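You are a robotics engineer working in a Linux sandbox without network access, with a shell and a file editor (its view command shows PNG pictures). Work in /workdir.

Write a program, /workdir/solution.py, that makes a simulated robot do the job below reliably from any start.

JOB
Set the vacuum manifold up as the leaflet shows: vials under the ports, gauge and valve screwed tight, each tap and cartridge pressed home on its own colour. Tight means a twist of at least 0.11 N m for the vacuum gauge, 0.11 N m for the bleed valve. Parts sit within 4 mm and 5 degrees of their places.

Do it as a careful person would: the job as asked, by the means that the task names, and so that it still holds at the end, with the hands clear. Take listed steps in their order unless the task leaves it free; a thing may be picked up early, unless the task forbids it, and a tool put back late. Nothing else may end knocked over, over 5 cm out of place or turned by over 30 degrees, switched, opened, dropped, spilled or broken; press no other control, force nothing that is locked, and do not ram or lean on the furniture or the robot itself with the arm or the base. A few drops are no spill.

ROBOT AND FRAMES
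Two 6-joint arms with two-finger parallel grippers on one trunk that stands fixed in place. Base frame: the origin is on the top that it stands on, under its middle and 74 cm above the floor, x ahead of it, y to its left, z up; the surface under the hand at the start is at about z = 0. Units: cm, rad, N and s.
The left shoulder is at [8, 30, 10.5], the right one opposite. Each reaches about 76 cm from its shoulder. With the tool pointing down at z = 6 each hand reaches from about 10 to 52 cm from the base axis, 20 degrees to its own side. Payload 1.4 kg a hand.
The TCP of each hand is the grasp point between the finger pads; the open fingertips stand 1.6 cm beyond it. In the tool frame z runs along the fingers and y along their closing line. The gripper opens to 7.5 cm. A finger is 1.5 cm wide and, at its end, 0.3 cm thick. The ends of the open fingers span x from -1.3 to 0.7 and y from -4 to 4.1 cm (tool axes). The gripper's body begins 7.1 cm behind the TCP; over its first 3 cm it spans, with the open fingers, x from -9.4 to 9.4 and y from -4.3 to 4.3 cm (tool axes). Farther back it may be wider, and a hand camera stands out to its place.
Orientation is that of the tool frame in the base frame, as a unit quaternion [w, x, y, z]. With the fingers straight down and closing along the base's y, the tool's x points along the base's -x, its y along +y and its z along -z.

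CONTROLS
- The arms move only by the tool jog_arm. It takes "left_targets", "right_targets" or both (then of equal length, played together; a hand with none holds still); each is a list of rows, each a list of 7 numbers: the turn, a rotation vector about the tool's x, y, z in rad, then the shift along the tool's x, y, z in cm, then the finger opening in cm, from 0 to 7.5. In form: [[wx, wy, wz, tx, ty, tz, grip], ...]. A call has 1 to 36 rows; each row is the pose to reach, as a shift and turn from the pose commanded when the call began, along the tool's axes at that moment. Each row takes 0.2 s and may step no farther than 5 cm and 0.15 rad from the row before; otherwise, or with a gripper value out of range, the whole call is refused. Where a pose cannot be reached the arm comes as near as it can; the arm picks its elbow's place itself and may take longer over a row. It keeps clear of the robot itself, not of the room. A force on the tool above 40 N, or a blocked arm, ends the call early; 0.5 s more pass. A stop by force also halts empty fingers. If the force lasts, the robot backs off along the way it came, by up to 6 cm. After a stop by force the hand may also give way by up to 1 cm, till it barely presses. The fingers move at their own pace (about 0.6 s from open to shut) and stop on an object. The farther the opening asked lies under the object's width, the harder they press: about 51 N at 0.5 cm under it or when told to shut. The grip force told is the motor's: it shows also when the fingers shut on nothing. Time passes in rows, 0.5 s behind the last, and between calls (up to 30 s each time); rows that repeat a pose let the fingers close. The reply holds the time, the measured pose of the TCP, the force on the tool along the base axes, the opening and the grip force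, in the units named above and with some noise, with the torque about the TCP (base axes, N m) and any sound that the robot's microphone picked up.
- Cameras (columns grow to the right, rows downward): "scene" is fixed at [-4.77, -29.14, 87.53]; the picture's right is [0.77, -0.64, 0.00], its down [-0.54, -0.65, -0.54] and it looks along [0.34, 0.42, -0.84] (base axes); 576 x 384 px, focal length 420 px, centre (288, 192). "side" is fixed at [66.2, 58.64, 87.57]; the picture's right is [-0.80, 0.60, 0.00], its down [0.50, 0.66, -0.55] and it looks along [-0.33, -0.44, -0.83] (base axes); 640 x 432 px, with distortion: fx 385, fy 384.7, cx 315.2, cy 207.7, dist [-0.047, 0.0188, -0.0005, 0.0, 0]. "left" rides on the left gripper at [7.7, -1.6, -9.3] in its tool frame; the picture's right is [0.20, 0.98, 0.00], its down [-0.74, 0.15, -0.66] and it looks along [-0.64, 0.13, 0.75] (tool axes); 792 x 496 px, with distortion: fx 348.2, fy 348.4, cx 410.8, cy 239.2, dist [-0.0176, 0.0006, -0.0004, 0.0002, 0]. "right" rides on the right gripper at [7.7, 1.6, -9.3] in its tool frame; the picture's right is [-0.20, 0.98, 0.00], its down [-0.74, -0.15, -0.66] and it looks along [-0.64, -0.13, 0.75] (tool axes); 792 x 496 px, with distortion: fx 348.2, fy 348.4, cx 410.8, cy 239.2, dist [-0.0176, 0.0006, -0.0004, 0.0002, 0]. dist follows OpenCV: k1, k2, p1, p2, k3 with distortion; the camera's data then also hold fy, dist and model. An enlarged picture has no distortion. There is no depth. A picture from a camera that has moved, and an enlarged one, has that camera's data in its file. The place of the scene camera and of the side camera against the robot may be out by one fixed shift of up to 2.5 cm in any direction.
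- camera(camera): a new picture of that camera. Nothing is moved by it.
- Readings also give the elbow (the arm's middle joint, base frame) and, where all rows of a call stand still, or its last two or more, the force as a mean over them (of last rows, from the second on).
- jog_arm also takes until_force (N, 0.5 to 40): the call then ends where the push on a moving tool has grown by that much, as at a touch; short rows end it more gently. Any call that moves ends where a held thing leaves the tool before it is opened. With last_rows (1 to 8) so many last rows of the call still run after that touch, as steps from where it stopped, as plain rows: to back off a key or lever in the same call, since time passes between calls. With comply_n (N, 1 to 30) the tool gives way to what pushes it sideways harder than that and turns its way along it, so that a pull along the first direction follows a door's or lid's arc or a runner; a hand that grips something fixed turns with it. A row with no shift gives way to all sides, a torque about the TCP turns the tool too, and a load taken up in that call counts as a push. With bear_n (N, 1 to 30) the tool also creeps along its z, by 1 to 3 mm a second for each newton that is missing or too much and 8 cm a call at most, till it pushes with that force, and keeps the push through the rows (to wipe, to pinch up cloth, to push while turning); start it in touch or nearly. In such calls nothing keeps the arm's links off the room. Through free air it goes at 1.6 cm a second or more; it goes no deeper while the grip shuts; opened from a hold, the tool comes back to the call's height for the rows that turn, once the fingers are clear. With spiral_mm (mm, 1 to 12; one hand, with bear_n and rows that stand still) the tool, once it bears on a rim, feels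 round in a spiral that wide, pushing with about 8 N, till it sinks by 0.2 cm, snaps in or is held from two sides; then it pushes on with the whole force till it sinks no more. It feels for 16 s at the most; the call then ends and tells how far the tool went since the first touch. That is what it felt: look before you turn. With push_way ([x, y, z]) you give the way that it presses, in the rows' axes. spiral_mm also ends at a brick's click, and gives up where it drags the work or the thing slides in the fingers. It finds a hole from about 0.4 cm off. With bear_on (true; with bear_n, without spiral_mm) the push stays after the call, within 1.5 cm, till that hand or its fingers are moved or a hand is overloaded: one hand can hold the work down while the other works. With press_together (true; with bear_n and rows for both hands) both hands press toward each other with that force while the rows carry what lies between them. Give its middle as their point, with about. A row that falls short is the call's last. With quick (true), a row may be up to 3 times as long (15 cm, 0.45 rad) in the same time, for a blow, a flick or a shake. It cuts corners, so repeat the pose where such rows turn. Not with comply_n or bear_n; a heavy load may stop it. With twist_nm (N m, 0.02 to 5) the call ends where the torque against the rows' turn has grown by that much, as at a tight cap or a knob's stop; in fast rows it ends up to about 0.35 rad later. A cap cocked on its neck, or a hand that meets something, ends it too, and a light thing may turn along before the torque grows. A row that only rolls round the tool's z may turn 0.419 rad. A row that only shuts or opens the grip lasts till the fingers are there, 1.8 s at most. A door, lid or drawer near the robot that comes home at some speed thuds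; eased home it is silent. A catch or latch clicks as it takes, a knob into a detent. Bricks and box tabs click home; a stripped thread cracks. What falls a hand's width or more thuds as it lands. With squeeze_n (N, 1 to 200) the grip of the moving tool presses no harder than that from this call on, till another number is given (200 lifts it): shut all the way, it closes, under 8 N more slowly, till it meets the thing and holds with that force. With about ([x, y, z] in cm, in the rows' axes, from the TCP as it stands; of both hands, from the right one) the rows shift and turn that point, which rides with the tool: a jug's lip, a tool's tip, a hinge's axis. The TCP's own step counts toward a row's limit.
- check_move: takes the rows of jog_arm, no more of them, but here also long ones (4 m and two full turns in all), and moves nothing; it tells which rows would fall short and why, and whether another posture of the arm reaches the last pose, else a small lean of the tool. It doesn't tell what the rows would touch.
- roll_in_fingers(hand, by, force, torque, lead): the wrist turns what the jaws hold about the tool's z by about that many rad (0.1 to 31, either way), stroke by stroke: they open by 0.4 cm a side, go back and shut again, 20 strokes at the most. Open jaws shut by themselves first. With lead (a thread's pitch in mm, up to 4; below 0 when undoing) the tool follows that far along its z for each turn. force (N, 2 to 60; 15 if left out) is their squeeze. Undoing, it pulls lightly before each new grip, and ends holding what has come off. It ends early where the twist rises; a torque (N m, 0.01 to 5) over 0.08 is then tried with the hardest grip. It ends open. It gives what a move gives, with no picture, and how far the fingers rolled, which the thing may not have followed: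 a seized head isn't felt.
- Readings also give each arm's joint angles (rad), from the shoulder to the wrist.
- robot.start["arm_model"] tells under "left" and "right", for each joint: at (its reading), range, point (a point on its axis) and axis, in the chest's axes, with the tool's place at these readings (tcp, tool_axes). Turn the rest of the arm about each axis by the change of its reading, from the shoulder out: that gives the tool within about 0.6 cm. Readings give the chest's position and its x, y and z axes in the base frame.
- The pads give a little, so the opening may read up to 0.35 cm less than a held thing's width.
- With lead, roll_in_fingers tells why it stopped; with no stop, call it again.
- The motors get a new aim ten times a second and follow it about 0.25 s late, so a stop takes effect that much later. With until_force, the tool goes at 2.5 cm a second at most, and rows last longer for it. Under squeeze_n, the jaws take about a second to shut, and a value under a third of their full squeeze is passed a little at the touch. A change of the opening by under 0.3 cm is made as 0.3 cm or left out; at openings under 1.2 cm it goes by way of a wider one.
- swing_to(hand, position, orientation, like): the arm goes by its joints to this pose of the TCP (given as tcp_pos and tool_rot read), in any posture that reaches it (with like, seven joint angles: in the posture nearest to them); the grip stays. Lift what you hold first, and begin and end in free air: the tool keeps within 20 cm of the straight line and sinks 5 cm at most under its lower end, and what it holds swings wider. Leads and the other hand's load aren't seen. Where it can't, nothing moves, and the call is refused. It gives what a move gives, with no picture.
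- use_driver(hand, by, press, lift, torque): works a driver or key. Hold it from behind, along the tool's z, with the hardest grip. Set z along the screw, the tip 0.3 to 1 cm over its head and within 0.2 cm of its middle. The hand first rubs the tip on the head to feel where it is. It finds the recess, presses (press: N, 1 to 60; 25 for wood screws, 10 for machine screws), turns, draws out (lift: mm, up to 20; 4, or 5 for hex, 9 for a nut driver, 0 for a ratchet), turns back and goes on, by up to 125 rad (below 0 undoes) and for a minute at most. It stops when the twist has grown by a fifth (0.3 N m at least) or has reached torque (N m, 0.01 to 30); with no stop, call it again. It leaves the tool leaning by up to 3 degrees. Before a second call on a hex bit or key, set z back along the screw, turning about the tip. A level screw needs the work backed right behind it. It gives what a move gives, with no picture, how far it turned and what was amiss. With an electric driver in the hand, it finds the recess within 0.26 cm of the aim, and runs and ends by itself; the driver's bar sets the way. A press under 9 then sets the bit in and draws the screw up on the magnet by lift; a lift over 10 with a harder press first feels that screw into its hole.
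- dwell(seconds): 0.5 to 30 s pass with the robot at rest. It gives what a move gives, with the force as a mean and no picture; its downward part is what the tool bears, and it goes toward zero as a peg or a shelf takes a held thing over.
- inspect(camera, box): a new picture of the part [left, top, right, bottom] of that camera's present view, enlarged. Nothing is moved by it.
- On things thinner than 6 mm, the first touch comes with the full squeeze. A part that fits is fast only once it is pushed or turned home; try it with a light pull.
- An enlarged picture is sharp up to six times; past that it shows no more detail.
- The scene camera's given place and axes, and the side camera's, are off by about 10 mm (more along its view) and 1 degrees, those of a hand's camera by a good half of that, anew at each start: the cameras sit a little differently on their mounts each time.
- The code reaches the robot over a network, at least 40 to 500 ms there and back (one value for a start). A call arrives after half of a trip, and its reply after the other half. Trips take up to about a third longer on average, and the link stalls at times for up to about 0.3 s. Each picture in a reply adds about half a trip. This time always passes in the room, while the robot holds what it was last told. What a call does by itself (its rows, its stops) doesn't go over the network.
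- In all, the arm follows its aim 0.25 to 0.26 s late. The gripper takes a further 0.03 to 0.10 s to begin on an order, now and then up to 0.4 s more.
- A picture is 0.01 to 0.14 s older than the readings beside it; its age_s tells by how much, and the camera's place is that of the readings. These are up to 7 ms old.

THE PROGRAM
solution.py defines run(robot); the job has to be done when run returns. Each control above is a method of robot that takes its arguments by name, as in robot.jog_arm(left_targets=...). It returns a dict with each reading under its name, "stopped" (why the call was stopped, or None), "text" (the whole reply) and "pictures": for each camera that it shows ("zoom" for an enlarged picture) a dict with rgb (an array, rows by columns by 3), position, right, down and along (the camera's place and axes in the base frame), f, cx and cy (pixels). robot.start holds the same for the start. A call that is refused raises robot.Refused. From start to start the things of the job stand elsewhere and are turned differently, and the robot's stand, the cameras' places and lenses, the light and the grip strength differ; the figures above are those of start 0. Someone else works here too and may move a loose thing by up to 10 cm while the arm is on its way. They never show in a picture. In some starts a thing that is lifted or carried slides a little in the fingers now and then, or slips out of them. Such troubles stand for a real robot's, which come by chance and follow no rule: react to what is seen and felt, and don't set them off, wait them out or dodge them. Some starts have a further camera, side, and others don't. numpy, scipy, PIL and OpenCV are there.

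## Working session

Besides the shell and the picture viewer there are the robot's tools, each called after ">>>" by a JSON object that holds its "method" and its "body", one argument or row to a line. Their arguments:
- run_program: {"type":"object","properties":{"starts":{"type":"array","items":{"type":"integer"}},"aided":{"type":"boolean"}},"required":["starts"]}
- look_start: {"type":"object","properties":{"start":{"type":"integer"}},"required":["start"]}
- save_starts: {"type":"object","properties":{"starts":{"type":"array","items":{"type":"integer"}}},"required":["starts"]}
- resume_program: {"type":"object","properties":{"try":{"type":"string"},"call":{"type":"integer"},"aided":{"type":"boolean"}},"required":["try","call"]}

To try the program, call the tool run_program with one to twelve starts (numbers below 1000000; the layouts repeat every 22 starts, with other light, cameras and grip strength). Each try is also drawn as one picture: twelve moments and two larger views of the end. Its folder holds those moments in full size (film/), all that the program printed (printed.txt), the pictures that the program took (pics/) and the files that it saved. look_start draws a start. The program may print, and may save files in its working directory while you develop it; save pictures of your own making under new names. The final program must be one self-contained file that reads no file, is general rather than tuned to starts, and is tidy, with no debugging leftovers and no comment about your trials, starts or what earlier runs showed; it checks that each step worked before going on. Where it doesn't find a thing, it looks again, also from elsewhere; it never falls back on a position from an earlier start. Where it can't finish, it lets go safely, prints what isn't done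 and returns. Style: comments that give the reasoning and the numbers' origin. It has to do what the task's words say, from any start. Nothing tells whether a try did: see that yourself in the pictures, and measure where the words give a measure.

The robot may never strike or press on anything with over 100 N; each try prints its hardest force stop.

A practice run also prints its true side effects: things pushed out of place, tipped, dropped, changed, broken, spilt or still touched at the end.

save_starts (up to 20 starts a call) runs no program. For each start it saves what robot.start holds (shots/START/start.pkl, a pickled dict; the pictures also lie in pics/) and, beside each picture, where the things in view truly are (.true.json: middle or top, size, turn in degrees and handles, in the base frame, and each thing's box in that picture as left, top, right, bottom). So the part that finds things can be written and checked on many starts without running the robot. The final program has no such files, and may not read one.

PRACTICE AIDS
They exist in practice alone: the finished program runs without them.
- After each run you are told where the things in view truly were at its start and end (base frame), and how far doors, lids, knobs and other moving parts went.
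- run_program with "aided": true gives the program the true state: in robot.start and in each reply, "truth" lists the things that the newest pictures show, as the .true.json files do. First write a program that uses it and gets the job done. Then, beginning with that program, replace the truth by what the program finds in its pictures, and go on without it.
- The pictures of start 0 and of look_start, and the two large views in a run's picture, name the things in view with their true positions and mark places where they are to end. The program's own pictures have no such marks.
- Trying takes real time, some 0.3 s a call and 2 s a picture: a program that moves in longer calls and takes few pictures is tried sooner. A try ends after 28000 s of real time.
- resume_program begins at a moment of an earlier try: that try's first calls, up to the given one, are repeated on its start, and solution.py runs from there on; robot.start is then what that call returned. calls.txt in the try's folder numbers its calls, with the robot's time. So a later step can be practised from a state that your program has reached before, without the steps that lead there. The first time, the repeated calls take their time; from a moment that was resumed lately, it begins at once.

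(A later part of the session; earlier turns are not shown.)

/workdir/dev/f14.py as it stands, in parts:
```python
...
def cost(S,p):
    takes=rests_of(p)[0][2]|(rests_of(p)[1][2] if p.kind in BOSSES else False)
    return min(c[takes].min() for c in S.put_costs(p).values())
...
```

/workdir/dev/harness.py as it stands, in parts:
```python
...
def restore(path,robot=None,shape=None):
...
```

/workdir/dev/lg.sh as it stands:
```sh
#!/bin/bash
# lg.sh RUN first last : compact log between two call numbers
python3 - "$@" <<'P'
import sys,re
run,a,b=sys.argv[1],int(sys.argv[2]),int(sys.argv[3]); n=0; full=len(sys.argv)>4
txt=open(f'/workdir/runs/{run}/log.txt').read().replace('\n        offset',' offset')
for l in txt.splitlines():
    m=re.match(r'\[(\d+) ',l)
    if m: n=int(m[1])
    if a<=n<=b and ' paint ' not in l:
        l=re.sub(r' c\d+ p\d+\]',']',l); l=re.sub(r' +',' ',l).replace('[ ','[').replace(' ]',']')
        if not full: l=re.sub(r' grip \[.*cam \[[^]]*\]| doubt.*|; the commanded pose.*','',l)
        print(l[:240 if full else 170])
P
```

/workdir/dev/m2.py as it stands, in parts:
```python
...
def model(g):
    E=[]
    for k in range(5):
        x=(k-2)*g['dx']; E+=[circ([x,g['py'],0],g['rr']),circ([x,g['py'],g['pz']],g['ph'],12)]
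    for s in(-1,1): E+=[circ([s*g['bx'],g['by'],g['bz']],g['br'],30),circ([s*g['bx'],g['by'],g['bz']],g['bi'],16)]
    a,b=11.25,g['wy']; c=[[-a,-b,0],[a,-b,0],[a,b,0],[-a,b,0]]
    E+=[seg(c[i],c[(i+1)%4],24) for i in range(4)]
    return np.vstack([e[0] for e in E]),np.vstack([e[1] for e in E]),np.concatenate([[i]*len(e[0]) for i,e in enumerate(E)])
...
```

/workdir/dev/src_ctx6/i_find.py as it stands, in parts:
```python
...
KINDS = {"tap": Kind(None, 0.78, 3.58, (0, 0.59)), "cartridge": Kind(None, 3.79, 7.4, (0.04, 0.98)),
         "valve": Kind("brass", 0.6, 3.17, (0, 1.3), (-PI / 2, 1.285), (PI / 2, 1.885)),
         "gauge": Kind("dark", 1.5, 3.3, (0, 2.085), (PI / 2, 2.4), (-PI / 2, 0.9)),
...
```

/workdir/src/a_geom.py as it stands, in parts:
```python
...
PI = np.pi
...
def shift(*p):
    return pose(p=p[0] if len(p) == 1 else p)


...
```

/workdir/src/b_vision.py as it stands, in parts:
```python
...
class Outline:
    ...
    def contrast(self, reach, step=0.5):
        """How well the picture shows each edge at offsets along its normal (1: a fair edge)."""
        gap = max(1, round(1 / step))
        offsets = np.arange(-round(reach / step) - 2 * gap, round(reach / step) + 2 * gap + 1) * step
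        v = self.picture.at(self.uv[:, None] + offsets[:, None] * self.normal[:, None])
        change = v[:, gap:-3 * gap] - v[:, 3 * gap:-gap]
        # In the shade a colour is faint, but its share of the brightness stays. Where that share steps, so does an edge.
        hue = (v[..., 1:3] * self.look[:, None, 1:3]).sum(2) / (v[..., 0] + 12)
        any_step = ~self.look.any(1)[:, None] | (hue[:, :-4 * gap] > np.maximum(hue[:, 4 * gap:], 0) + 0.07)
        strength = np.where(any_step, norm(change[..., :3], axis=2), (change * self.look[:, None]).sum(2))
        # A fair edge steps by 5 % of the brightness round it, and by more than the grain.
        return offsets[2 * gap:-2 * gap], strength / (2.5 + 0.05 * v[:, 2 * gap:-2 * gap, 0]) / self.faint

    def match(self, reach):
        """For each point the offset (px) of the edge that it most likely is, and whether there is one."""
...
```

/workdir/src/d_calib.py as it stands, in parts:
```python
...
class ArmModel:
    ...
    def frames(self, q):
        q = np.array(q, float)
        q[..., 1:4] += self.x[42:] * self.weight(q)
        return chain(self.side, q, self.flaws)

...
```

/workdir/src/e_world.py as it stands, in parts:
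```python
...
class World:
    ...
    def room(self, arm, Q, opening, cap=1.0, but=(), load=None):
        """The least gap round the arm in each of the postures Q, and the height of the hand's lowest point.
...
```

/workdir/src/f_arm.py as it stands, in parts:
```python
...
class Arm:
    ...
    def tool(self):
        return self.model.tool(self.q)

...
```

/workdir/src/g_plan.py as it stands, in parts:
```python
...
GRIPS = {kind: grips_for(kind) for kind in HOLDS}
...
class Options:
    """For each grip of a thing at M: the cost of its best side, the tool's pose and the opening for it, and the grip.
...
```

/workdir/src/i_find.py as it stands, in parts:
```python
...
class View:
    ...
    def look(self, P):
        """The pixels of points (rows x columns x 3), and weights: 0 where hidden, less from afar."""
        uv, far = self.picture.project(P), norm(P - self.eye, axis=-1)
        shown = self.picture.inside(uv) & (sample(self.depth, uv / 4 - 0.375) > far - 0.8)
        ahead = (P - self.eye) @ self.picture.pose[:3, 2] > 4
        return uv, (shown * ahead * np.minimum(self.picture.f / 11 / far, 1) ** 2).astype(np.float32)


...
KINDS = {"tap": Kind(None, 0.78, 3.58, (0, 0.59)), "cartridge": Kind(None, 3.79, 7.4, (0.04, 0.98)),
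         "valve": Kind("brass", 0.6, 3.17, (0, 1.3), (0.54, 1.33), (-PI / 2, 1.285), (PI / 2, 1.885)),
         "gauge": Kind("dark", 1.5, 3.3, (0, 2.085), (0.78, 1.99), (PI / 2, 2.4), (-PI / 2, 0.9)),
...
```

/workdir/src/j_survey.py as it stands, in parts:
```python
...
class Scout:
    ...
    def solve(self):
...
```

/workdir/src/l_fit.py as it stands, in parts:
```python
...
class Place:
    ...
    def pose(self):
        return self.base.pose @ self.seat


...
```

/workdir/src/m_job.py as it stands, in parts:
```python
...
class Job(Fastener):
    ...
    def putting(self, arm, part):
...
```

```bash
cd /workdir/dev; cat > t6.py <<'E'
from sv import *
from m_job import *
O=restore('/workdir/dev/sv/21.pkl'); print('old',[t.pose[:2,3].round(1) for t in O.vials],O.holders.pose[:2,3].round(1),O.leaflet.pose[:2,3].round(1))
print(sorted(int(f[1:-4]) for f in os.listdir('/workdir/runs/016_start65') if re.match(r's\d+.pkl',f)))
S=restore('/workdir/runs/016_start65/s388.pkl'); t=S.vials[4]; print(t.pose[:3,3],t.pose[:3,2],t.score,[ (x[0]) for x in t.failed])
a=S.arms['right']; g=GRIPS['vial']
def show(tag):
    o=Options(S.world,a,t,t.pose,True,4); k=o.cost.argmin(); print(tag,np.isfinite(o.cost).sum(),o.cost[k].round(1),np.degrees(g.slants[k]).round(),g.poses[k][:3,3].round(1),o.tool[k][:3,2].round(2),o.opening[k])
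show('as is')
t.pose=shift(*t.pose[:2,3],0); show('upright')
for k in ('leaflet','walls','holders','blue tap'):
    th=S.world.things[k]; p=th.pose; th.pose=None; show('no '+k); th.pose=p
tools=t.pose@g.turns[:,None]@g.poses[None]; r=a.model.solve(tools.reshape(-1,4,4))[1].reshape(24,-1)
for sl in np.unique(g.slants): print(round(np.degrees(sl)),r[:,g.slants==sl].max().round(2),end='; ')
E
python t6.py; ./lg.sh 016_start65 416 507 | cut -c1-160
```

```text
old [array([ 15.9, -11.3]), array([36.9,  2.8]), array([ 24.8, -20. ]), array([42.4,  6.4]), array([ 63.9, -13. ])] [ 39.5 -16.3] [55.9 11.5]
[126, 136, 157, 166, 186, 198, 215, 229, 247, 257, 274, 322, 349, 352, 362, 388, 400, 413, 441, 464, 501, 507, 584, 651, 710, 779, 846, 910, 974, 1024]
[ 63.56 -13.35   4.5 ] [ 0.56  0.48 -0.68] 0.5655026455026455 ['left']
as is 0 inf 0.0 [0.1 0.  7.4] [0. 0. 0.] 0.0
upright 30 0.8 48.0 [0.5 0.  6.2] [ 0.64  0.37 -0.67] 3.4000000000000004
no leaflet 32 0.8 42.0 [0.6 0.  4.7] [ 0.65  0.17 -0.74] 3.4000000000000004
no walls 30 0.8 48.0 [0.5 0.  6.2] [ 0.64  0.37 -0.67] 3.4000000000000004
no holders 30 0.8 48.0 [0.5 0.  4.7] [ 0.53  0.53 -0.67] 3.4000000000000004
no blue tap 30 0.8 48.0 [0.5 0.  6.2] [ 0.64  0.37 -0.67] 3.4000000000000004
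0 -1.07; 10 -0.51; 20 -0.27; 30 -0.18; 42 0.6; 48 0.95; 55 1.31; 60 1.34; 61 1.44; 68 1.23; 75 0.9; 78 0.9; 90 0.55; 105 0.01; 120 -0.2; 135 -0.36; [416 t996] take blue tap right slant 78 width 1.12 open 2.3 askew 0 score 0.86 106 moved [-0.04 0.11 -0.] at [57.69 -15.55 0.67]
[424 t1006] close on [-0.17 0.33 0.23] [-0.15 0.23 0.23] spare 0.25
[433 t1016] close on [-0.15 -0.12 0.29] [-0.24 0.05 0.3] spare 0.25
[440 t1023] close on [0.28 -0.05 0.97] [0.28 -0.05 0.97] spare 0.25
[441 t1024] TROUBLE the jaws do not get round the blue tap
[441 t1024] PLAN blue tap 12.0
[445 t1036] take blue tap right slant 48 width 1.12 open 2.3 askew 0 score 0.82 91 moved [0.11 0.01 0.03] at [57.65 -15.43 0.66]
[451 t1044] close on [0.03 0.12 0.52] [0.03 0.12 0.52] spare 0.25
[456 t1049] close on [0.37 0.02 1.16] [0.37 0.02 1.16] spare 0.25
[463 t1057] close on [0.35 0.06 1.03] [0.35 0.06 1.03] spare 0.25
[464 t1058] TROUBLE the jaws do not get round the blue tap
[464 t1058] PLAN blue tap 11.9
[467 t1069] take blue tap right slant 105 width 1.12 open 1.6 askew 0 score 0.83 106 moved [0.14 -0.03 -0.01] at [57.76 -15.42 0.7]
[478 t1081] close on [0.2 -0.05 0.5] [0.14 -0.07 0.25] spare 0.25
[488 t1092] close on [-0.15 0.09 0.33] [-0.11 0.04 0.25] spare 0.25
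[498 t1103] close on [0.1 -0.12 0.09] [0.13 -0.11 0.12] spare 0.25
[499 t1104] opening 0.94 want 1.12
[501 t1106] in hand 0.75 88 [-0. 4.7 0.2 0.1 0. 0.08] opening 0.94
[501 t1106] stage blue tap 8 cost 3.0 [41.5 -0.29 0.59] slope 0.0
[504 t1115] in hand 0.76 88 [-0.1 0.8 0.3 0.02 0. -0.03] opening 0.94
[507 t1121] TROUBLE no grip on the vial 5
```

```bash
cd /workdir/src; python - <<'E'
import sys; sys.path.insert(0,'/workdir/dev'); from ed import sub
sub('b_vision.py',("""        strength = np.where(any_step,""","""        # Glass in the shade is lighter than what lies behind it, not darker. But it is still greener.
        green = v[..., 3] * np.sign(self.look[:, None, 3])
        any_step |= green[:, :-4 * gap] > green[:, 4 * gap:] + 3.5
        strength = np.where(any_step,"""))
sub('i_find.py',("(0, 1.3), (0.54, 1.33), (-PI / 2, 1.285)","(0, 1.3), (-PI / 2, 1.285)"))
E
git -C /workdir status 2>/dev/null | head -1; cd ../dev; for n in 58 59; do grep -n "SET\|TROUBLE" ../runs/016_start$n/log.txt | cut -c1-90 | tail -16; done
```

```text
121:[280 t568 c173 p84] SET vial 5
137:[304 t610 c174 p92] SET cover
176:[403 t791 c177 p114] SET gauge
223:[520 t1008 c180 p139] SET valve
243:[549 t1062 c183 p147] SET purple tap
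273:[594 t1145 c187 p160] SET red tap
305:[649 t1250 c191 p173] SET blue tap
333:[691 t1341 c194 p184] SET green tap
361:[730 t1413 c197 p195] SET yellow tap
382:[764 t1461 c199 p205] SET red cartridge
403:[793 t1512 c202 p215] SET purple cartridge
441:[909 t1662 c208 p239] TROUBLE the blue cartridge does not go in
473:[1003 t1753 c211 p261] TROUBLE the blue cartridge does not go in
496:[1038 t1810 c214 p272] SET blue cartridge
523:[1083 t1890 c217 p283] SET green cartridge
554:[1142 t1992 c219 p296] SET yellow cartridge
174:[383 t803 c173 p110] TROUBLE the right arm is in the way
176:[383 t803 c173 p110] TROUBLE the right arm is in the way
226:[513 t1044 c177 p137] SET valve
246:[541 t1096 c179 p145] SET green tap
269:[572 t1160 c182 p155] SET purple tap
305:[650 t1261 c187 p177] TROUBLE the red tap does not go in
327:[684 t1331 c190 p186] SET red tap
361:[730 t1404 c192 p196] TROUBLE the blue tap does not sit in its place
376:[749 t1440 c193 p201] SET blue tap
413:[806 t1557 c197 p215] SET yellow tap
432:[834 t1606 c199 p223] SET green cartridge
451:[867 t1666 c201 p231] SET red cartridge
478:[912 t1751 c205 p242] SET purple cartridge
495:[968 t1839 c207 p246] TROUBLE the jaws do not get round the yellow cartridge
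514:[999 t1886 c209 p254] SET yellow cartridge
535:[1032 t1940 c211 p264] SET blue cartridge
```

```bash
cd /workdir/dev; ./lg.sh 016_start58 794 1040 | cut -c1-190 | sed 's/measure part/m/; s/force/f/' | head -75
```

```text
[797 t1529] take blue cartridge left slant 75 width 1.6 open 3.4 askew 0 score 0.94 126 moved [0.16 0.08 -0.01] at [14.72 -9.55 0.9]
[802 t1535] close on [0.16 -0.2 0.33] [-0.08 -0.04 0.08] spare 0.9
[803 t1537] opening 1.43 want 1.6
[805 t1539] in hand 0.9 107 [-0.4 0.4 -0.6 0.15 0.02 0.01] opening 1.43
[808 t1554] post right 432 63 worth 0.89 far 26 up 0.2
[811 t1556] m [0.91 0.46] cover [0. 0.57] tap [0.32 0.73] offset [-0.09 0.93 2.2] tilt [-1.5 17.5] yaw 95.7
[814 t1559] m [0.7 0.94] cover [0. 0.59] tap [0. 0.72] offset [0.01 1.16 2.06] tilt [-0.5 13.4] yaw 95.1
[817 t1561] m [0.5 0.92] cover [0.45 0.51] tap [0.38 0.7] offset [0.02 0.44 2.27] tilt [-0.6 14.9] yaw 94.6
[826 t1572] peck 0 start [-0.12 0.77 -0.23] left [0.02 0.99 0.2] f [-15.2 -2.1 0.7]
[828 t1572] m [0.61 0.93] cover [0.49 0.] tap [0.42 0.43] offset [0.13 1.12 0.68] tilt [-2.1 17.1] yaw 94.6
[838 t1586] peck 1 start [-0.08 0.61 -0.46] left [-0. 0.8 0.89] f [-14.2 -3.8 2.4]
[840 t1586] m [0.95 0.94] cover [0.62 0.47] tap [0.52 0.57] offset [0.21 0.73 0.47] tilt [-1.8 14.3] yaw 94.9
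[850 t1598] peck 2 start [-0.05 0.5 -0.21] left [-0.03 0.35 0.77] f [-13. -1.2 3.1]
[852 t1598] m [0.38 0.93] cover [0.55 0.] tap [0. 0.4] offset [-0.29 0.62 1.56] tilt [-3.2 16.6] yaw 94.5
[862 t1612] peck 3 start [-0.1 0.64 -0.38] left [0.11 0.69 1.34] f [-13.7 -1.5 4.1]
[864 t1612] m [0.93 0.89] cover [0.64 0.5] tap [0.68 0.47] offset [0.45 0.57 0.57] tilt [-2.6 17.2] yaw 95.5
[873 t1623] peck 4 start [-0.02 0.47 -0.14] left [-0.33 0.25 0.97] f [-9.5 -1.6 3.8]
[875 t1623] m [0.93 0.49] cover [0.6 0.] tap [0.8 0.35] offset [-0.32 0.17 1.09] tilt [-2.6 12.9] yaw 94.3
[885 t1636] peck 5 start [-0.05 0.61 -0.57] left [0.07 0.44 1.1] f [-12.3 -0.8 3.]
[887 t1636] m [0.94 0.55] cover [0.58 0.] tap [0.78 0.32] offset [0.1 0.43 1.12] tilt [-2.7 16.9] yaw 95.0
[897 t1649] peck 6 start [-0.1 0.62 0.01] left [-0.08 0.75 0.57] f [-11.2 -0.6 1.2]
[899 t1649] m [0.9 0.54] cover [0.56 0.] tap [1. 0.38] offset [-0.05 0.7 0.6] tilt [-1.6 14.3] yaw 94.8
[906 t1659] peck 7 start [-0.09 0.25 0.05] left [-0.18 0.11 1.06] f [-13.9 -1.7 2.9]
[908 t1659] m [0.68 0.95] cover [0.56 0.] tap [0.76 0.] offset [0.04 0.3 1.21] tilt [-2.6 16.1] yaw 94.4
[909 t1662] TROUBLE the blue cartridge does not go in
[910 t1664] post right stays 418 76 worth 1.26 far 27 up 0.24
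[912 t1664] m [0.89 0.94] cover [0.49 0.] tap [0.72 0.47] offset [-0.12 0.15 1.58] tilt [0.9 8.1] yaw 93.9
[915 t1666] m [0.94 0.97] cover [0.56 0.] tap [0.69 0.44] offset [-0.01 0.62 2.3] tilt [-0.8 11.9] yaw 94.5
[918 t1668] m [0.91 0.97] cover [0.6 0.45] tap [0.7 0.54] offset [0.05 0.54 1.77] tilt [-0.2 9.2] yaw 94.2
[925 t1676] peck 0 start [0.03 0.35 -0.11] left [0. 0.5 0.56] f [-8.6 -1.3 1.2]
[927 t1676] m [0.91 0.54] cover [0.58 0.] tap [0.7 0.42] offset [0.01 0.49 0.83] tilt [-2. 12.6] yaw 94.4
[935 t1686] peck 1 start [-0.03 0.5 0.05] left [0.02 0.71 0.49] f [-10.2 -0.1 1.9]
[937 t1686] m [0.71 0.96] cover [0.62 0.] tap [0.89 0.41] offset [-0. 0.74 0.83] tilt [-2. 10.7] yaw 95.0
[947 t1698] peck 2 start [-0.06 0.45 -0.37] left [0.03 0.27 1.38] f [-9.5 -0.8 4.5]
[949 t1698] m [0.7 0.96] cover [0.56 0.] tap [0.62 0.34] offset [0.03 0.47 1.38] tilt [-2.9 11.8] yaw 94.9
[959 t1710] peck 3 start [-0.04 0.34 -0.38] left [0.14 0.45 1.4] f [-11. -1.4 4.3]
[961 t1710] m [0.96 0.59] cover [0.6 0.] tap [0.68 0.] offset [0.3 0.47 1.05] tilt [-2.3 13.3] yaw 95.1
[967 t1718] peck 4 start [0.03 0.24 -0.08] left [-0.17 0.11 1.] f [-5.9 -0.2 4.5]
[969 t1718] m [0.68 0.96] cover [0.6 0.] tap [0.75 0.35] offset [-0.34 0.14 1.26] tilt [-3. 9.] yaw 94.7
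[979 t1730] peck 5 start [0.01 0.47 -0.13] left [0.08 0.21 1.4] f [-9.3 -2.3 4.5]
[981 t1730] m [0.95 0.55] cover [0.61 0.] tap [0.77 0.33] offset [0.17 0.21 1.13] tilt [-3.1 12.9] yaw 95.7
[990 t1741] peck 6 start [-0.08 0.44 -0.36] left [-0.06 0.39 0.86] f [-11.6 -1.6 2.1]
[992 t1741] m [0.95 0.51] cover [0.57 0.] tap [0.89 0.35] offset [0.04 0.19 0.98] tilt [-2.4 13.1] yaw 95.4
[1000 t1751] peck 7 start [-0.08 0.54 -0.26] left [-0.1 0.11 1.15] f [-9.5 -2.4 2.5]
[1002 t1751] m [0.72 0.95] cover [0.57 0.] tap [0.85 0.] offset [0.01 0.09 1.19] tilt [-3.5 12.2] yaw 95.2
[1003 t1753] TROUBLE the blue cartridge does not go in
[1003 t1753] stage blue cartridge 8 cost 4.2 [24. 47.47 0.98] slope 0.04
[1006 t1765] in hand 0.89 99 [-0.1 -0.4 -0. -0.21 0.02 0.1] opening 1.43
[1009 t1770] PLAN blue cartridge 2.6
[1012 t1776] take blue cartridge left slant 42 width 1.6 open 3.4 askew 0 score 0.69 108 moved [0.06 0.19 -0.07] at [24. 47.47 0.98]
[1017 t1783] close on [0.19 0.04 -0.08] [0.05 0.03 -0.05] spare 0.9
[1018 t1785] opening 1.35 want 1.6
[1020 t1786] in hand 0.81 48 [0.1 1.8 0.1 -0.05 0. 0.14] opening 1.35
[1022 t1797] post right stays 457 63 worth 0.51 far 27 up 0.23
[1024 t1797] m [0.91 0.96] cover [0 0] tap [0. 0.4] offset [-0.56 -0.54 2.01] tilt [2.9 0.8] yaw 11.2
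[1027 t1798] m [0.93 0.95] cover [0.5 0.5] tap [0. 0.56] offset [-0.15 -0.25 1.6] tilt [0.8 1.1] yaw 11.8
[1029 t1802] peck 0 start [0.03 -0.02 0.1] left [0.23 -0.06 0.76] f [-1.2 1.3 6.8]
[1031 t1802] m [0.82 0.98] cover [0.76 0.47] tap [0. 0.62] offset [0.04 -0. 0.72] tilt [-1.2 1.1] yaw 12.0
[1032 t1803] press 8 of 32 [-0.04 -0.23 0.44] [-1.9 2.8 5.4] lean [-0.4 -0.6 -0.4] open 1.35 snaps 0
[1033 t1806] SAID heard: snap
[1033 t1806] press 18 of 33 [-0.09 -0.45 -0.01] [-0.2 -3.1 8.9] lean [1.1 0.4 0.] open 1.35 snaps 1
[1034 t1807] eased [-0.05 -0.1 0.1] [-0.7 -3.6 4.7]
[1038 t1810] m [0.93 0.97] cover [0.78 0.59] tap [0. 0.6] offset [0. 0.05 0.06] tilt [0.3 -0.7] yaw 12.1
[1038 t1810] SET blue cartridge
[1038 t1810] PLAN green cartridge 7.6
```

```bash
cd /workdir/dev; ./lg.sh 016_start59 365 400 | cut -c1-170 | sed 's/measure part/m/; s/force/f/'; ./lg.sh 016_start59 573 750 | cut -c1-170 | sed 's/measure part/m/; s/force/f/' | grep -v "close on\|opening\|post"
```

```text
[367 t773] stroke 5 slip 0.26 open 4.06 twist [0.02 0.05 0.04 0.3] friction 0.07 f [6. -1.5 3.]
[370 t774] m [1. 0.72] cover [0.67 0.57] offset [0.01 0.01 0.04] tilt [0.5 0.1] yaw 71.9
[376 t786] stroke 6 slip 0.26 open 4.09 twist [0.21] friction 0.07 f [-4.4 1.9 0.2]
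[379 t788] m [1. 0.54] cover [0.64 0.59] offset [0.1 -0.01 0.02] tilt [-0.2 0.8] yaw 73.1
[379 t788] SET gauge
[381 t792] PLAN valve 9.2
[382 t798] TROUBLE the right arm is in the way
[383 t803] PLAN valve 11.2
[383 t803] TROUBLE the right arm is in the way
[383 t803] PLAN valve 13.2
[383 t803] TROUBLE the right arm is in the way
[383 t803] PLAN valve 15.2
[383 t803] TROUBLE the right arm is in the way
[383 t803] PLAN valve 17.2
[383 t803] TROUBLE the right arm is in the way
[383 t803] PLAN valve 19.0
[386 t816] take valve left slant 90 width 2.64 open 3.1 askew 27 score 0.92 77 moved [-0.03 -0.05 0.02] at [16.28 23.57 1.2]
[392 t825] close on [-0.04 0.19 0.14] [-0.04 0.19 0.12] spare 0.6
[393 t827] opening 3.14 want 3.17
[395 t828] in hand 0.77 64 [0.2 0.5 -0.1 0.32 0.04 0.08] opening 3.14
[395 t828] stage valve 13 cost 3.4 [29. 44.02 1.3] slope 0.0
[397 t835] in hand 0.75 63 [-0.1 0.1 -0.2 0.01 0. -0.01] opening 3.14
[400 t842] PLAN valve 2.1
[575 t1168] take red tap right slant 90 width 1.12 open 2.9 askew 0 score 1.0 86 moved [0.02 0.03 0.02] at [39.88 -25.93 0.58]
[586 t1196] m [0.95 0.] cover [0.53 0.55] offset [0.21 -0.71 1.96] tilt [-0.3 -0.2] yaw -111.3
[589 t1198] m [0.6 0.53] cover [0.7 0.53] offset [-0.25 0.13 1.52] tilt [-0.3 -0.7] yaw -110.6
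[594 t1205] peck 0 start [-0.06 -0.02 -0.1] left [-0.15 -0.01 0.64] f [1.3 -0.7 4.]
[596 t1205] m [0.46 0.46] cover [0.72 0.58] offset [0.18 1.13 0.46] tilt [-5.9 -14.1] yaw -109.7
[603 t1215] peck 1 start [0.02 0.03 0.1] left [-0.02 -0.16 2.66] f [-1.1 -1.7 6.4]
[605 t1215] m [0. 0.62] cover [0.86 0.55] offset [-0.32 -0.5 2.84] tilt [8.6 17.] yaw -108.9
[612 t1224] peck 2 start [-0.04 0.03 -0.36] left [0. 0.16 0.83] f [0.1 -2.4 5.7]
[614 t1224] m [0.64 0.5] cover [0.75 0.58] offset [-0.05 0.46 0.71] tilt [0.9 2.] yaw -108.5
[621 t1233] peck 3 start [0.06 0.03 -0.11] left [-0.08 -0.28 0.9] f [0.4 -0.6 4.8]
[623 t1233] m [1. 0.54] cover [0.71 0.54] offset [0.09 -0.08 0.85] tilt [0.3 2.] yaw -108.4
[628 t1240] peck 4 start [-0.02 -0.03 -0.02] left [0.22 -0.07 0.97] f [0.5 -1.7 4.5]
[630 t1240] m [0.92 0.56] cover [0.86 0.6] offset [0.24 0.12 0.92] tilt [0.7 3.] yaw -108.6
[634 t1246] peck 5 start [0.03 -0.03 0.07] left [-0.33 0.03 1.04] f [0.1 -2.2 4.5]
[636 t1246] m [0.84 0.46] cover [0.64 0.57] offset [-0.34 0.18 0.95] tilt [1.2 3.3] yaw -108.9
[642 t1254] peck 6 start [-0.04 0.04 0.01] left [0.21 -0.31 0.95] f [-0.9 -0.1 4.5]
[644 t1254] m [0.9 0.51] cover [0.83 0.58] offset [0.32 -0.07 0.89] tilt [0.2 1.3] yaw -108.4
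[647 t1259] peck 7 start [0.04 -0. -0.1] left [0.15 0.41 0.35] f [-0.7 -1.5 5.9]
[649 t1259] m [0.83 0.48] cover [0.78 0.61] offset [0.15 0.54 0.27] tilt [0.1 0.1] yaw -108.5
[650 t1261] TROUBLE the red tap does not go in
[650 t1261] stage red tap 40 cost 7.8 [19. -20.98 0.59] slope 0.0
[655 t1274] PLAN red tap 6.1
[658 t1288] take red tap left slant 68 width 1.12 open 1.6 askew 0 score 1.0 89 moved [-0.02 -0.24 0.] at [19. -20.98 0.59]
[669 t1312] m [0.88 0.49] cover [0.7 0.56] offset [-0.19 0.25 1.74] tilt [0.3 1.1] yaw 89.9
[674 t1319] peck 0 start [0.04 -0.01 -0.13] left [-0.03 0.03 0.22] f [0.6 -0.1 5.5]
[676 t1319] m [0.94 0.56] cover [0.68 0.51] offset [0.02 0.04 0.16] tilt [-0.7 -1.1] yaw 90.3
[677 t1321] press 8 of 38 [0.05 0.01 0.16] [-0.2 2. 6.] lean [-0.7 0.6 -0.1] open 1.09 snaps 0
[678 t1323] press 18 of 37 [0.07 -0.01 0.12] [0.6 2.1 5.6] lean [0.2 0. -0.1] open 1.09 snaps 0
[679 t1326] SAID heard: snap
[679 t1326] press 23 of 37 [0.03 -0.04 0.03] [1.7 -1.2 7.8] lean [0.5 -0.4 -0.1] open 1.09 snaps 1
[680 t1328] eased [-0.06 -0.07 0.01] [-0.5 -2.1 1.6]
[684 t1331] m [0.95 0.65] cover [0.8 0.55] offset [0.01 -0. 0.04] tilt [-0.6 -0.3] yaw 90.1
[684 t1331] SET red tap
[684 t1331] PLAN blue tap 9.7
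[688 t1349] take blue tap left slant 78 width 1.12 open 2.9 askew 0 score 0.88 106 moved [-0.04 0.14 0.01] at [47.24 25.57 0.55]
[701 t1371] m [0.78 1.] cover [0.53 0.58] offset [0. -0.04 2.33] tilt [-0.1 -0.9] yaw -135.6
[705 t1376] peck 0 start [0. -0. -0.21] left [-0.16 0.13 0.07] f [-1.6 1.3 5.2]
[707 t1376] m [0.67 0.97] cover [0.53 0.6] offset [0.01 0.11 0.22] tilt [0.7 -1.4] yaw -135.5
[708 t1378] press 8 of 39 [0.08 0.36 0.17] [2.2 0.9 5.9] lean [-0.9 -0.2 -0.6] open 0.98 snaps 0
[709 t1381] press 18 of 41 [0.11 0.34 0.14] [0.8 0.5 7.1] lean [0.6 0.3 -0.5] open 0.98 snaps 0
[710 t1382] SAID left hand out of reach, approached as far as the arm can: row 4 (row 4: the arm would meet the robot's body; short by 0.8 cm and 0.035 rad)
[710 t1382] press 23 of 41 [0.14 0.24 -0.09] [2.7 4.3 18.4] lean [1.1 0.4 -0.5] open 0.98 snaps 0
[712 t1385] SAID left hand out of reach, approached as far as the arm can: row 5 (row 5: the arm would meet the robot's body; short by 0.7 cm and 0.035 rad)
[712 t1385] press 27 of 41 [0.14 0.19 -0.23] [0.9 -2. 17.6] lean [1.4 0.3 -0.7] open 0.98 snaps 0
[714 t1387] SAID left hand out of reach, approached as far as the arm can: row 5 (row 5: the arm would meet the robot's body; short by 0.9 cm and 0.035 rad)
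[714 t1387] press 31 of 41 [0.13 0.09 -0.27] [1. -3. 18.2] lean [1.9 0.2 -0.8] open 0.98 snaps 0
[716 t1390] SAID left hand out of reach, approached as far as the arm can: row 6 (row 6: the arm would meet the robot's body; short by 1.1 cm and 0.052 rad)
[716 t1390] press 29 of 41 [0.17 0.26 -0.09] [1.6 0.3 16.1] lean [0.6 0.6 -0.5] open 0.98 snaps 0
[718 t1393] SAID left hand out of reach, approached as far as the arm can: row 5 (row 5: the arm would meet the robot's body; short by 1.7 cm and 0.07 rad)
[718 t1393] press 29 of 40 [0.16 0.12 -0.29] [2.3 -1. 17.5] lean [0.5 0.6 -0.6] open 0.98 snaps 0
[720 t1395] SAID left hand out of reach, approached as far as the arm can: row 5 (row 5: the arm would meet the robot's body; short by 1.4 cm and 0.07 rad)
[720 t1395] press 29 of 40 [0.12 0.15 -0.32] [3.3 0.6 19.1] lean [0.2 -0. -0.8] open 0.98 snaps 0
[722 t1398] SAID left hand out of reach, approached as far as the arm can: row 6 (row 6: the arm would meet the robot's body; short by 1.8 cm and 0.087 rad)
[722 t1398] press 29 of 40 [0.09 0.28 -0.05] [0.5 4.2 18.2] lean [0.5 -0.3 -1.] open 0.98 snaps 0
[724 t1400] eased [-0.06 0.13 0.25] [1.8 4.5 0.3]
[726 t1400] m [0.64 0.94] cover [0.5 0.64] offset [0.04 0.09 0.21] tilt [0.4 0.2] yaw -135.5
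[730 t1404] m [0.8 0.94] cover [0.61 0.58] offset [0.01 0.01 0.12] tilt [-0.9 0.2] yaw -135.8
[730 t1404] TROUBLE the blue tap does not sit in its place
[733 t1414] take blue tap right slant 30 width 1.12 open 2.9 askew 0 score 0.9 84 moved [0.22 -0.09 0.04] at [24.25 9.29 13.61]
[741 t1429] m [0.84 0.72] cover [0.61 0.58] offset [0.08 0.04 0.2] tilt [-2.4 -0.4] yaw -136.6
[742 t1431] press 8 of 39 [0.09 -0.18 0.21] [0.9 5.2 12.7] lean [0. 0.8 0.3] open 1.09 snaps 0
[743 t1433] press 18 of 39 [0.09 -0.12 0.16] [-1.2 -4.9 5.1] lean [-0.1 0.1 0.2] open 1.09 snaps 0
[744 t1436] SAID heard: snap
[744 t1436] press 23 of 39 [0.06 -0.23 0.1] [0.9 -0.6 7.5] lean [0.2 0.1 0.1] open 1.09 snaps 1
[745 t1436] eased [0.13 -0.12 -0.01] [0.7 -3.8 0.4]
[749 t1440] m [0.79 0.72] cover [0.59 0.62] offset [-0.01 0.01 0.04] tilt [0.4 -0.2] yaw -137.8
[749 t1440] SET blue tap
[749 t1440] PLAN yellow tap 10.9
```

```bash
cd /workdir/runs; for n in 58 59 60 61 63 64 66; do f=016_start$n/log.txt; echo "$n snaps $(grep -c 'heard:.*snap' $f) pops $(grep -c 'heard:.*pop' $f) thud $(grep -c 'heard:.*thud' $f) other: $(grep 'heard:' $f | grep -v 'snap\|pop\|thud' | cut -d']' -f2 | sort | uniq -c | tr '\n' ' ')"; grep -B4 "SET \(gauge\|valve\)" $f | grep "stroke\|offset" | sed -E 's/^\[[^]]*\] +//; s/ +/ /g; s/ force.*//; s/ tilt.*//' | tr '\n' '|' | cut -c1-260; echo; done; cd ../dev; ./lg.sh 016_start61 0 2000 | grep -B14 -A12 "heard: pop" | cut -c1-150 | sed 's/measure part/m/; s/force/f/'
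```

```text
58 snaps 10 pops 0 thud 0 other: 
 offset [-0.01 0.01 -0.02]|stroke 6 slip 0.26 open 4.08 twist [0.39] friction 0.05| offset [-0. -0.01 -0.04]| offset [-0.13 0.06 0.07]|stroke 6 slip 0.26 open 2.44 twist [0.01 0.17 0.35] friction 0.05| offset [-0.03 0.02 -0.05]|

59 snaps 10 pops 0 thud 0 other: 
 offset [0.01 0.01 0.04]|stroke 6 slip 0.26 open 4.09 twist [0.21] friction 0.07| offset [ 0.1 -0.01 0.02]| offset [-0.05 0.01 -0.01]|stroke 7 slip 0.26 open 2.35 twist [0.43] friction 0.04| offset [-0.04 0.02 -0.07]|

60 snaps 9 pops 0 thud 0 other: 
 offset [0.03 0.06 0.01]|stroke 6 slip 0.26 open 4.07 twist [0.32] friction 0.07| offset [ 0.02 0.02 -0. ]| offset [-0.04 0.01 -0.11]|stroke 7 slip 0.33 open 2.48 twist [0.31] friction 0.09| offset [-0.07 0.02 -0.1 ]|

61 snaps 11 pops 1 thud 0 other: 
 offset [-0.02 0.01 0. ]|stroke 6 slip 0.26 open 4.08 twist [0.42] friction 0.09| offset [-0.05 0.02 -0.02]| offset [-0.03 -0.05 -0.12]|stroke 7 slip 0.26 open 2.5 twist [0.14 0.34] friction 0.06| offset [ 0. -0.01 -0.08]|

63 snaps 10 pops 0 thud 0 other: 
 offset [ 0.05 -0.05 -0.05]|stroke 6 slip 0.26 open 4.09 twist [0.2] friction 0.05| offset [ 0.01 -0.02 -0.04]| offset [-0. -0.02 -0.03]|stroke 7 slip 0.26 open 2.35 twist [0.49] friction 0.09| offset [-0.02 -0. -0.1 ]|

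64 snaps 10 pops 0 thud 0 other: 
 offset [ 0.11 0.04 -0.04]|stroke 7 slip 0.26 open 4.12 twist [0.35] friction 0.04| offset [ 0.05 -0.01 0.03]| offset [-0.02 0.02 -0.03]|stroke 9 slip 0.26 open 2.49 twist [0.1 0.23] friction 0.02| offset [ 0.03 0.02 -0.04]|

66 snaps 10 pops 0 thud 0 other: 
 offset [ 0.12 -0.05 0.18]|stroke 8 slip 0.26 open 4.09 twist [0.28] friction 0.04| offset [-0.04 0.07 -0.09]| offset [ 0. -0.01 0.07]|stroke 6 slip 0.26 open 2.48 twist [0.01 0.19] friction 0.05| offset [ 0.04 0.05 -0.08]|

[684 t1407] post right 596 104 worth 0.9 far 35 up 0.25
[686 t1407] m [0.85 0.52] cover [0.71 0.53] offset [-0.05 0.2 2.18] tilt [0.7 0.6] yaw 126.8
[690 t1413] peck 0 start [-0.03 -0. -0.06] left [-0.04 0.03 0.22] f [0. 0.7 7.6]
[692 t1413] m [0.87 0.55] cover [0.74 0.48] offset [-0.05 -0.03 0.19] tilt [-0.4 -0.8] yaw 127.7
[693 t1415] press 8 of 38 [0.06 -0.06 0.11] [1. 2.2 6.3] lean [-0.5 1. -0.1] open 1.09 snaps 0
[694 t1418] press 18 of 38 [0.07 -0.06 0.07] [0.2 0. 9.3] lean [-0.3 0.9 -0.2] open 1.08 snaps 0
[695 t1421] press 23 of 38 [0.08 -0.06 0.08] [0.5 2.2 10.1] lean [-0.1 0.6 -0.2] open 1.08 snaps 0
[696 t1424] press 27 of 38 [0.08 -0.09 0.08] [0.8 -0.1 8.5] lean [0. 0.4 -0.1] open 1.09 snaps 0
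[697 t1428] press 31 of 38 [0.09 -0.08 0.06] [1.8 -0.6 8.7] lean [0.1 0.3 -0.2] open 1.09 snaps 0
[698 t1432] press 29 of 37 [0.09 -0.1 0.07] [0.5 0.5 6.8] lean [0.3 0.4 0.3] open 1.09 snaps 0
[699 t1435] press 29 of 42 [0.12 -0.11 0.16] [1.9 4.3 8.6] lean [-1.9 0.6 -0.2] open 1.09 snaps 0
[700 t1439] press 29 of 41 [0.1 -0.11 0.18] [1.4 4.4 8.] lean [-0.6 -1. 0.] open 1.09 snaps 0
[701 t1443] SAID heard: snap
[701 t1443] press 29 of 36 [0.06 -0.19 -0.01] [1.7 0.7 6.2] lean [1. 0.1 0.7] open 1.09 snaps 1
[702 t1444] SAID heard: pop
[702 t1444] eased [0.1 -0.11 0.13] [-1.6 -4.1 3.4]
[704 t1444] m [1. 0.58] cover [0.68 0.49] offset [-0.01 0.07 0.06] tilt [2. -0.6] yaw 127.5
[708 t1449] m [0.95 0.62] cover [0.7 0.5] offset [-0.01 0.04 0.09] tilt [-0.2 -0.2] yaw 127.0
[708 t1449] SET red tap
[708 t1449] SUSPECT ['red tap']
[711 t1459] take red tap left slant 30 width 1.12 open 2.9 askew 0 score 0.9 86 moved [0.19 -0.28 0.07] at [28. 27.65 13.38]
[713 t1463] close on [-0.12 0.01 0.04] [-0.12 0.01 0.04] spare 0.9
[714 t1464] opening 1.1 want 1.12
[714 t1464] post right stays 590 109 worth 1.11 far 35 up 0.24
[716 t1464] m [0.94 0.5] cover [0.59 0.58] offset [-0.03 0.04 0.1] tilt [0.3 1.5] yaw 131.7
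[717 t1466] press 8 of 55 [-0.03 -0.09 0.12] [-0.2 -1.7 7.7] lean [0.6 -0.5 0.6] open 1.1 snaps 1
[718 t1468] press 18 of 55 [0. -0.07 0.09] [-0.9 -1.3 9.1] lean [0.5 -0.1 0.1] open 1.1 snaps 1
```

```bash
cd /workdir/dev; cat > t7.py <<'E'
from tv import *
from m_job import *
S=restore('/workdir/runs/016_start58/s909.pkl'); a=S.arms['left']; print(a.q.round(2),[f[:3,3].round(1) for f in a.model.frames(a.q)], a.tool[:3,:3].round(2))
o=S.putting(a,a.load); q=a.model.solve(shift(0,0,1.5)@o.tool[0])[0]; print(o.cost,q.round(2),[f[:3,3].round(1) for f in a.model.frames(q)],o.tool[0][:3,:3].round(2))
print(S.world.room(a,q[None],1.5,5,[a.load,*S.arms.values()]),S.world.room(a,q[None],1.5,5,[*S.world.things.values(),*S.arms.values()]))
print(S.arms['right'].q.round(2),[f[:3,3].round(1) for f in S.arms['right'].model.frames(S.arms['right'].q)])
E
python t7.py; ls ../runs/016_start58/film; ls ../runs/016_start58/pics | grep "^8[12]" | tr '\n' ' '
```

```text
[-1.45 -0.32  2.55  0.42 -1.28  1.72] [array([ 6.2, 30.3,  9.8]), array([ 6.5, 28.3,  9.8]), array([ 5.1, 36.6, 34.8]), array([ 8.7, 13.8, 24.6]), array([ 9.2, 11. , 17.7]), array([ 9.1, 11. , 17.7]), array([26.3, 12.5, 17.1])] [[ 0.27  0.1   0.96]
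 [ 0.24 -0.97  0.03]
 [ 0.93  0.22 -0.28]]
[4.58] [-1.46 -0.27  2.54  0.45 -1.28  1.85] [array([ 6.2, 30.3,  9.8]), array([ 6.5, 28.3,  9.8]), array([ 5.4, 35.2, 35.2]), array([ 8.7, 13. , 23.8]), array([ 9. , 10.7, 16.7]), array([ 9. , 10.7, 16.7]), array([26.1, 11.6, 16.1])] [[ 0.29  0.05  0.96]
 [ 0.03 -1.    0.04]
 [ 0.96  0.01 -0.29]]
(array([1.07]), array([8.31])) (array([2.89]), array([8.31]))
[ 0.53  0.41  1.18  0.91 -0.81 -1.19] [array([  5.8, -30.3,  10.2]), array([  7.5, -29.2,  10.2]), array([ 16.1, -23.5,  34.5]), array([ 36.9, -10.3,  40.1]), array([40.7, -8. , 34.2]), array([40.7, -8. , 34.2]), array([41.9,  4. , 21.9])]
00_0s.png
01_49s.png
02_112s.png
03_201s.png
04_321s.png
05_459s.png
06_730s.png
07_1009s.png
08_1249s.png
09_1467s.png
10_1806s.png
11_2006s.png
810_zoom.json 810_zoom.png 811_zoom.json 811_zoom.png 817_zoom.json 817_zoom.png 818_zoom.json 818_zoom.png 821_zoom.json 821_zoom.png 827_zoom.json 827_zoom.png 
```

```bash
cd /workdir; ls; ls src dev | head -100; wc -l src/*
```

```text
dev
dump.py
dump2.py
old
pics
runs
shots
solution.py
src
start0
tools_montage.py
v
dev:
S1.pkl
S2.pkl
S3.pkl
S4.pkl
V.pkl
V2.pkl
__pycache__
all2.sh
build.py
dv.py
dz.py
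e1.py
ed.py
exp0.py
f1.py
f10.py
f11.py
f12.py
f13.py
f14.py
f15.py
f2.py
f3.py
f3b.py
f4.py
f5.py
f6.py
f7.py
f8.py
f9.py
f9b.py
fake.py
g1.py
g2.py
g3.py
g4.py
g5.py
g6.py
g7.py
g8.py
h1.py
h2.py
harness.py
jv.py
k1.py
kin0.py
ld.py
lg.sh
m1.py
m2.py
m3.py
m4.py
m5.py
m6.py
o1.py
p1.py
p10.py
p2.py
p3.py
p4.py
p5.py
p6.py
p7.py
p8.py
p9.py
pv.py
q1.py
q2.py
q3.py
r1.py
r2.py
r3.py
r4.py
r5.py
r6.py
r7.py
r8.py
r9.py
s1.py
s2.py
s3.py
s4.py
sol_job.py
src_ctx6
sv
sv.py
t1.py
t2.py
t3.py
t4.py
t5.py
t6.py
t7.py
tv.py
u1.py
u2.py
u3.py
vis0.py
      0 src/__pycache__
    198 src/a_geom.py
    341 src/b_vision.py
    210 src/c_shapes.py
    165 src/d_calib.py
    168 src/e_world.py
    241 src/f_arm.py
    265 src/g_plan.py
    157 src/h_eyes.py
      7 src/head.txt
    353 src/i_find.py
    291 src/j_survey.py
    222 src/k_hands.py
    277 src/l_fit.py
    594 src/m_job.py
   3489 total
```

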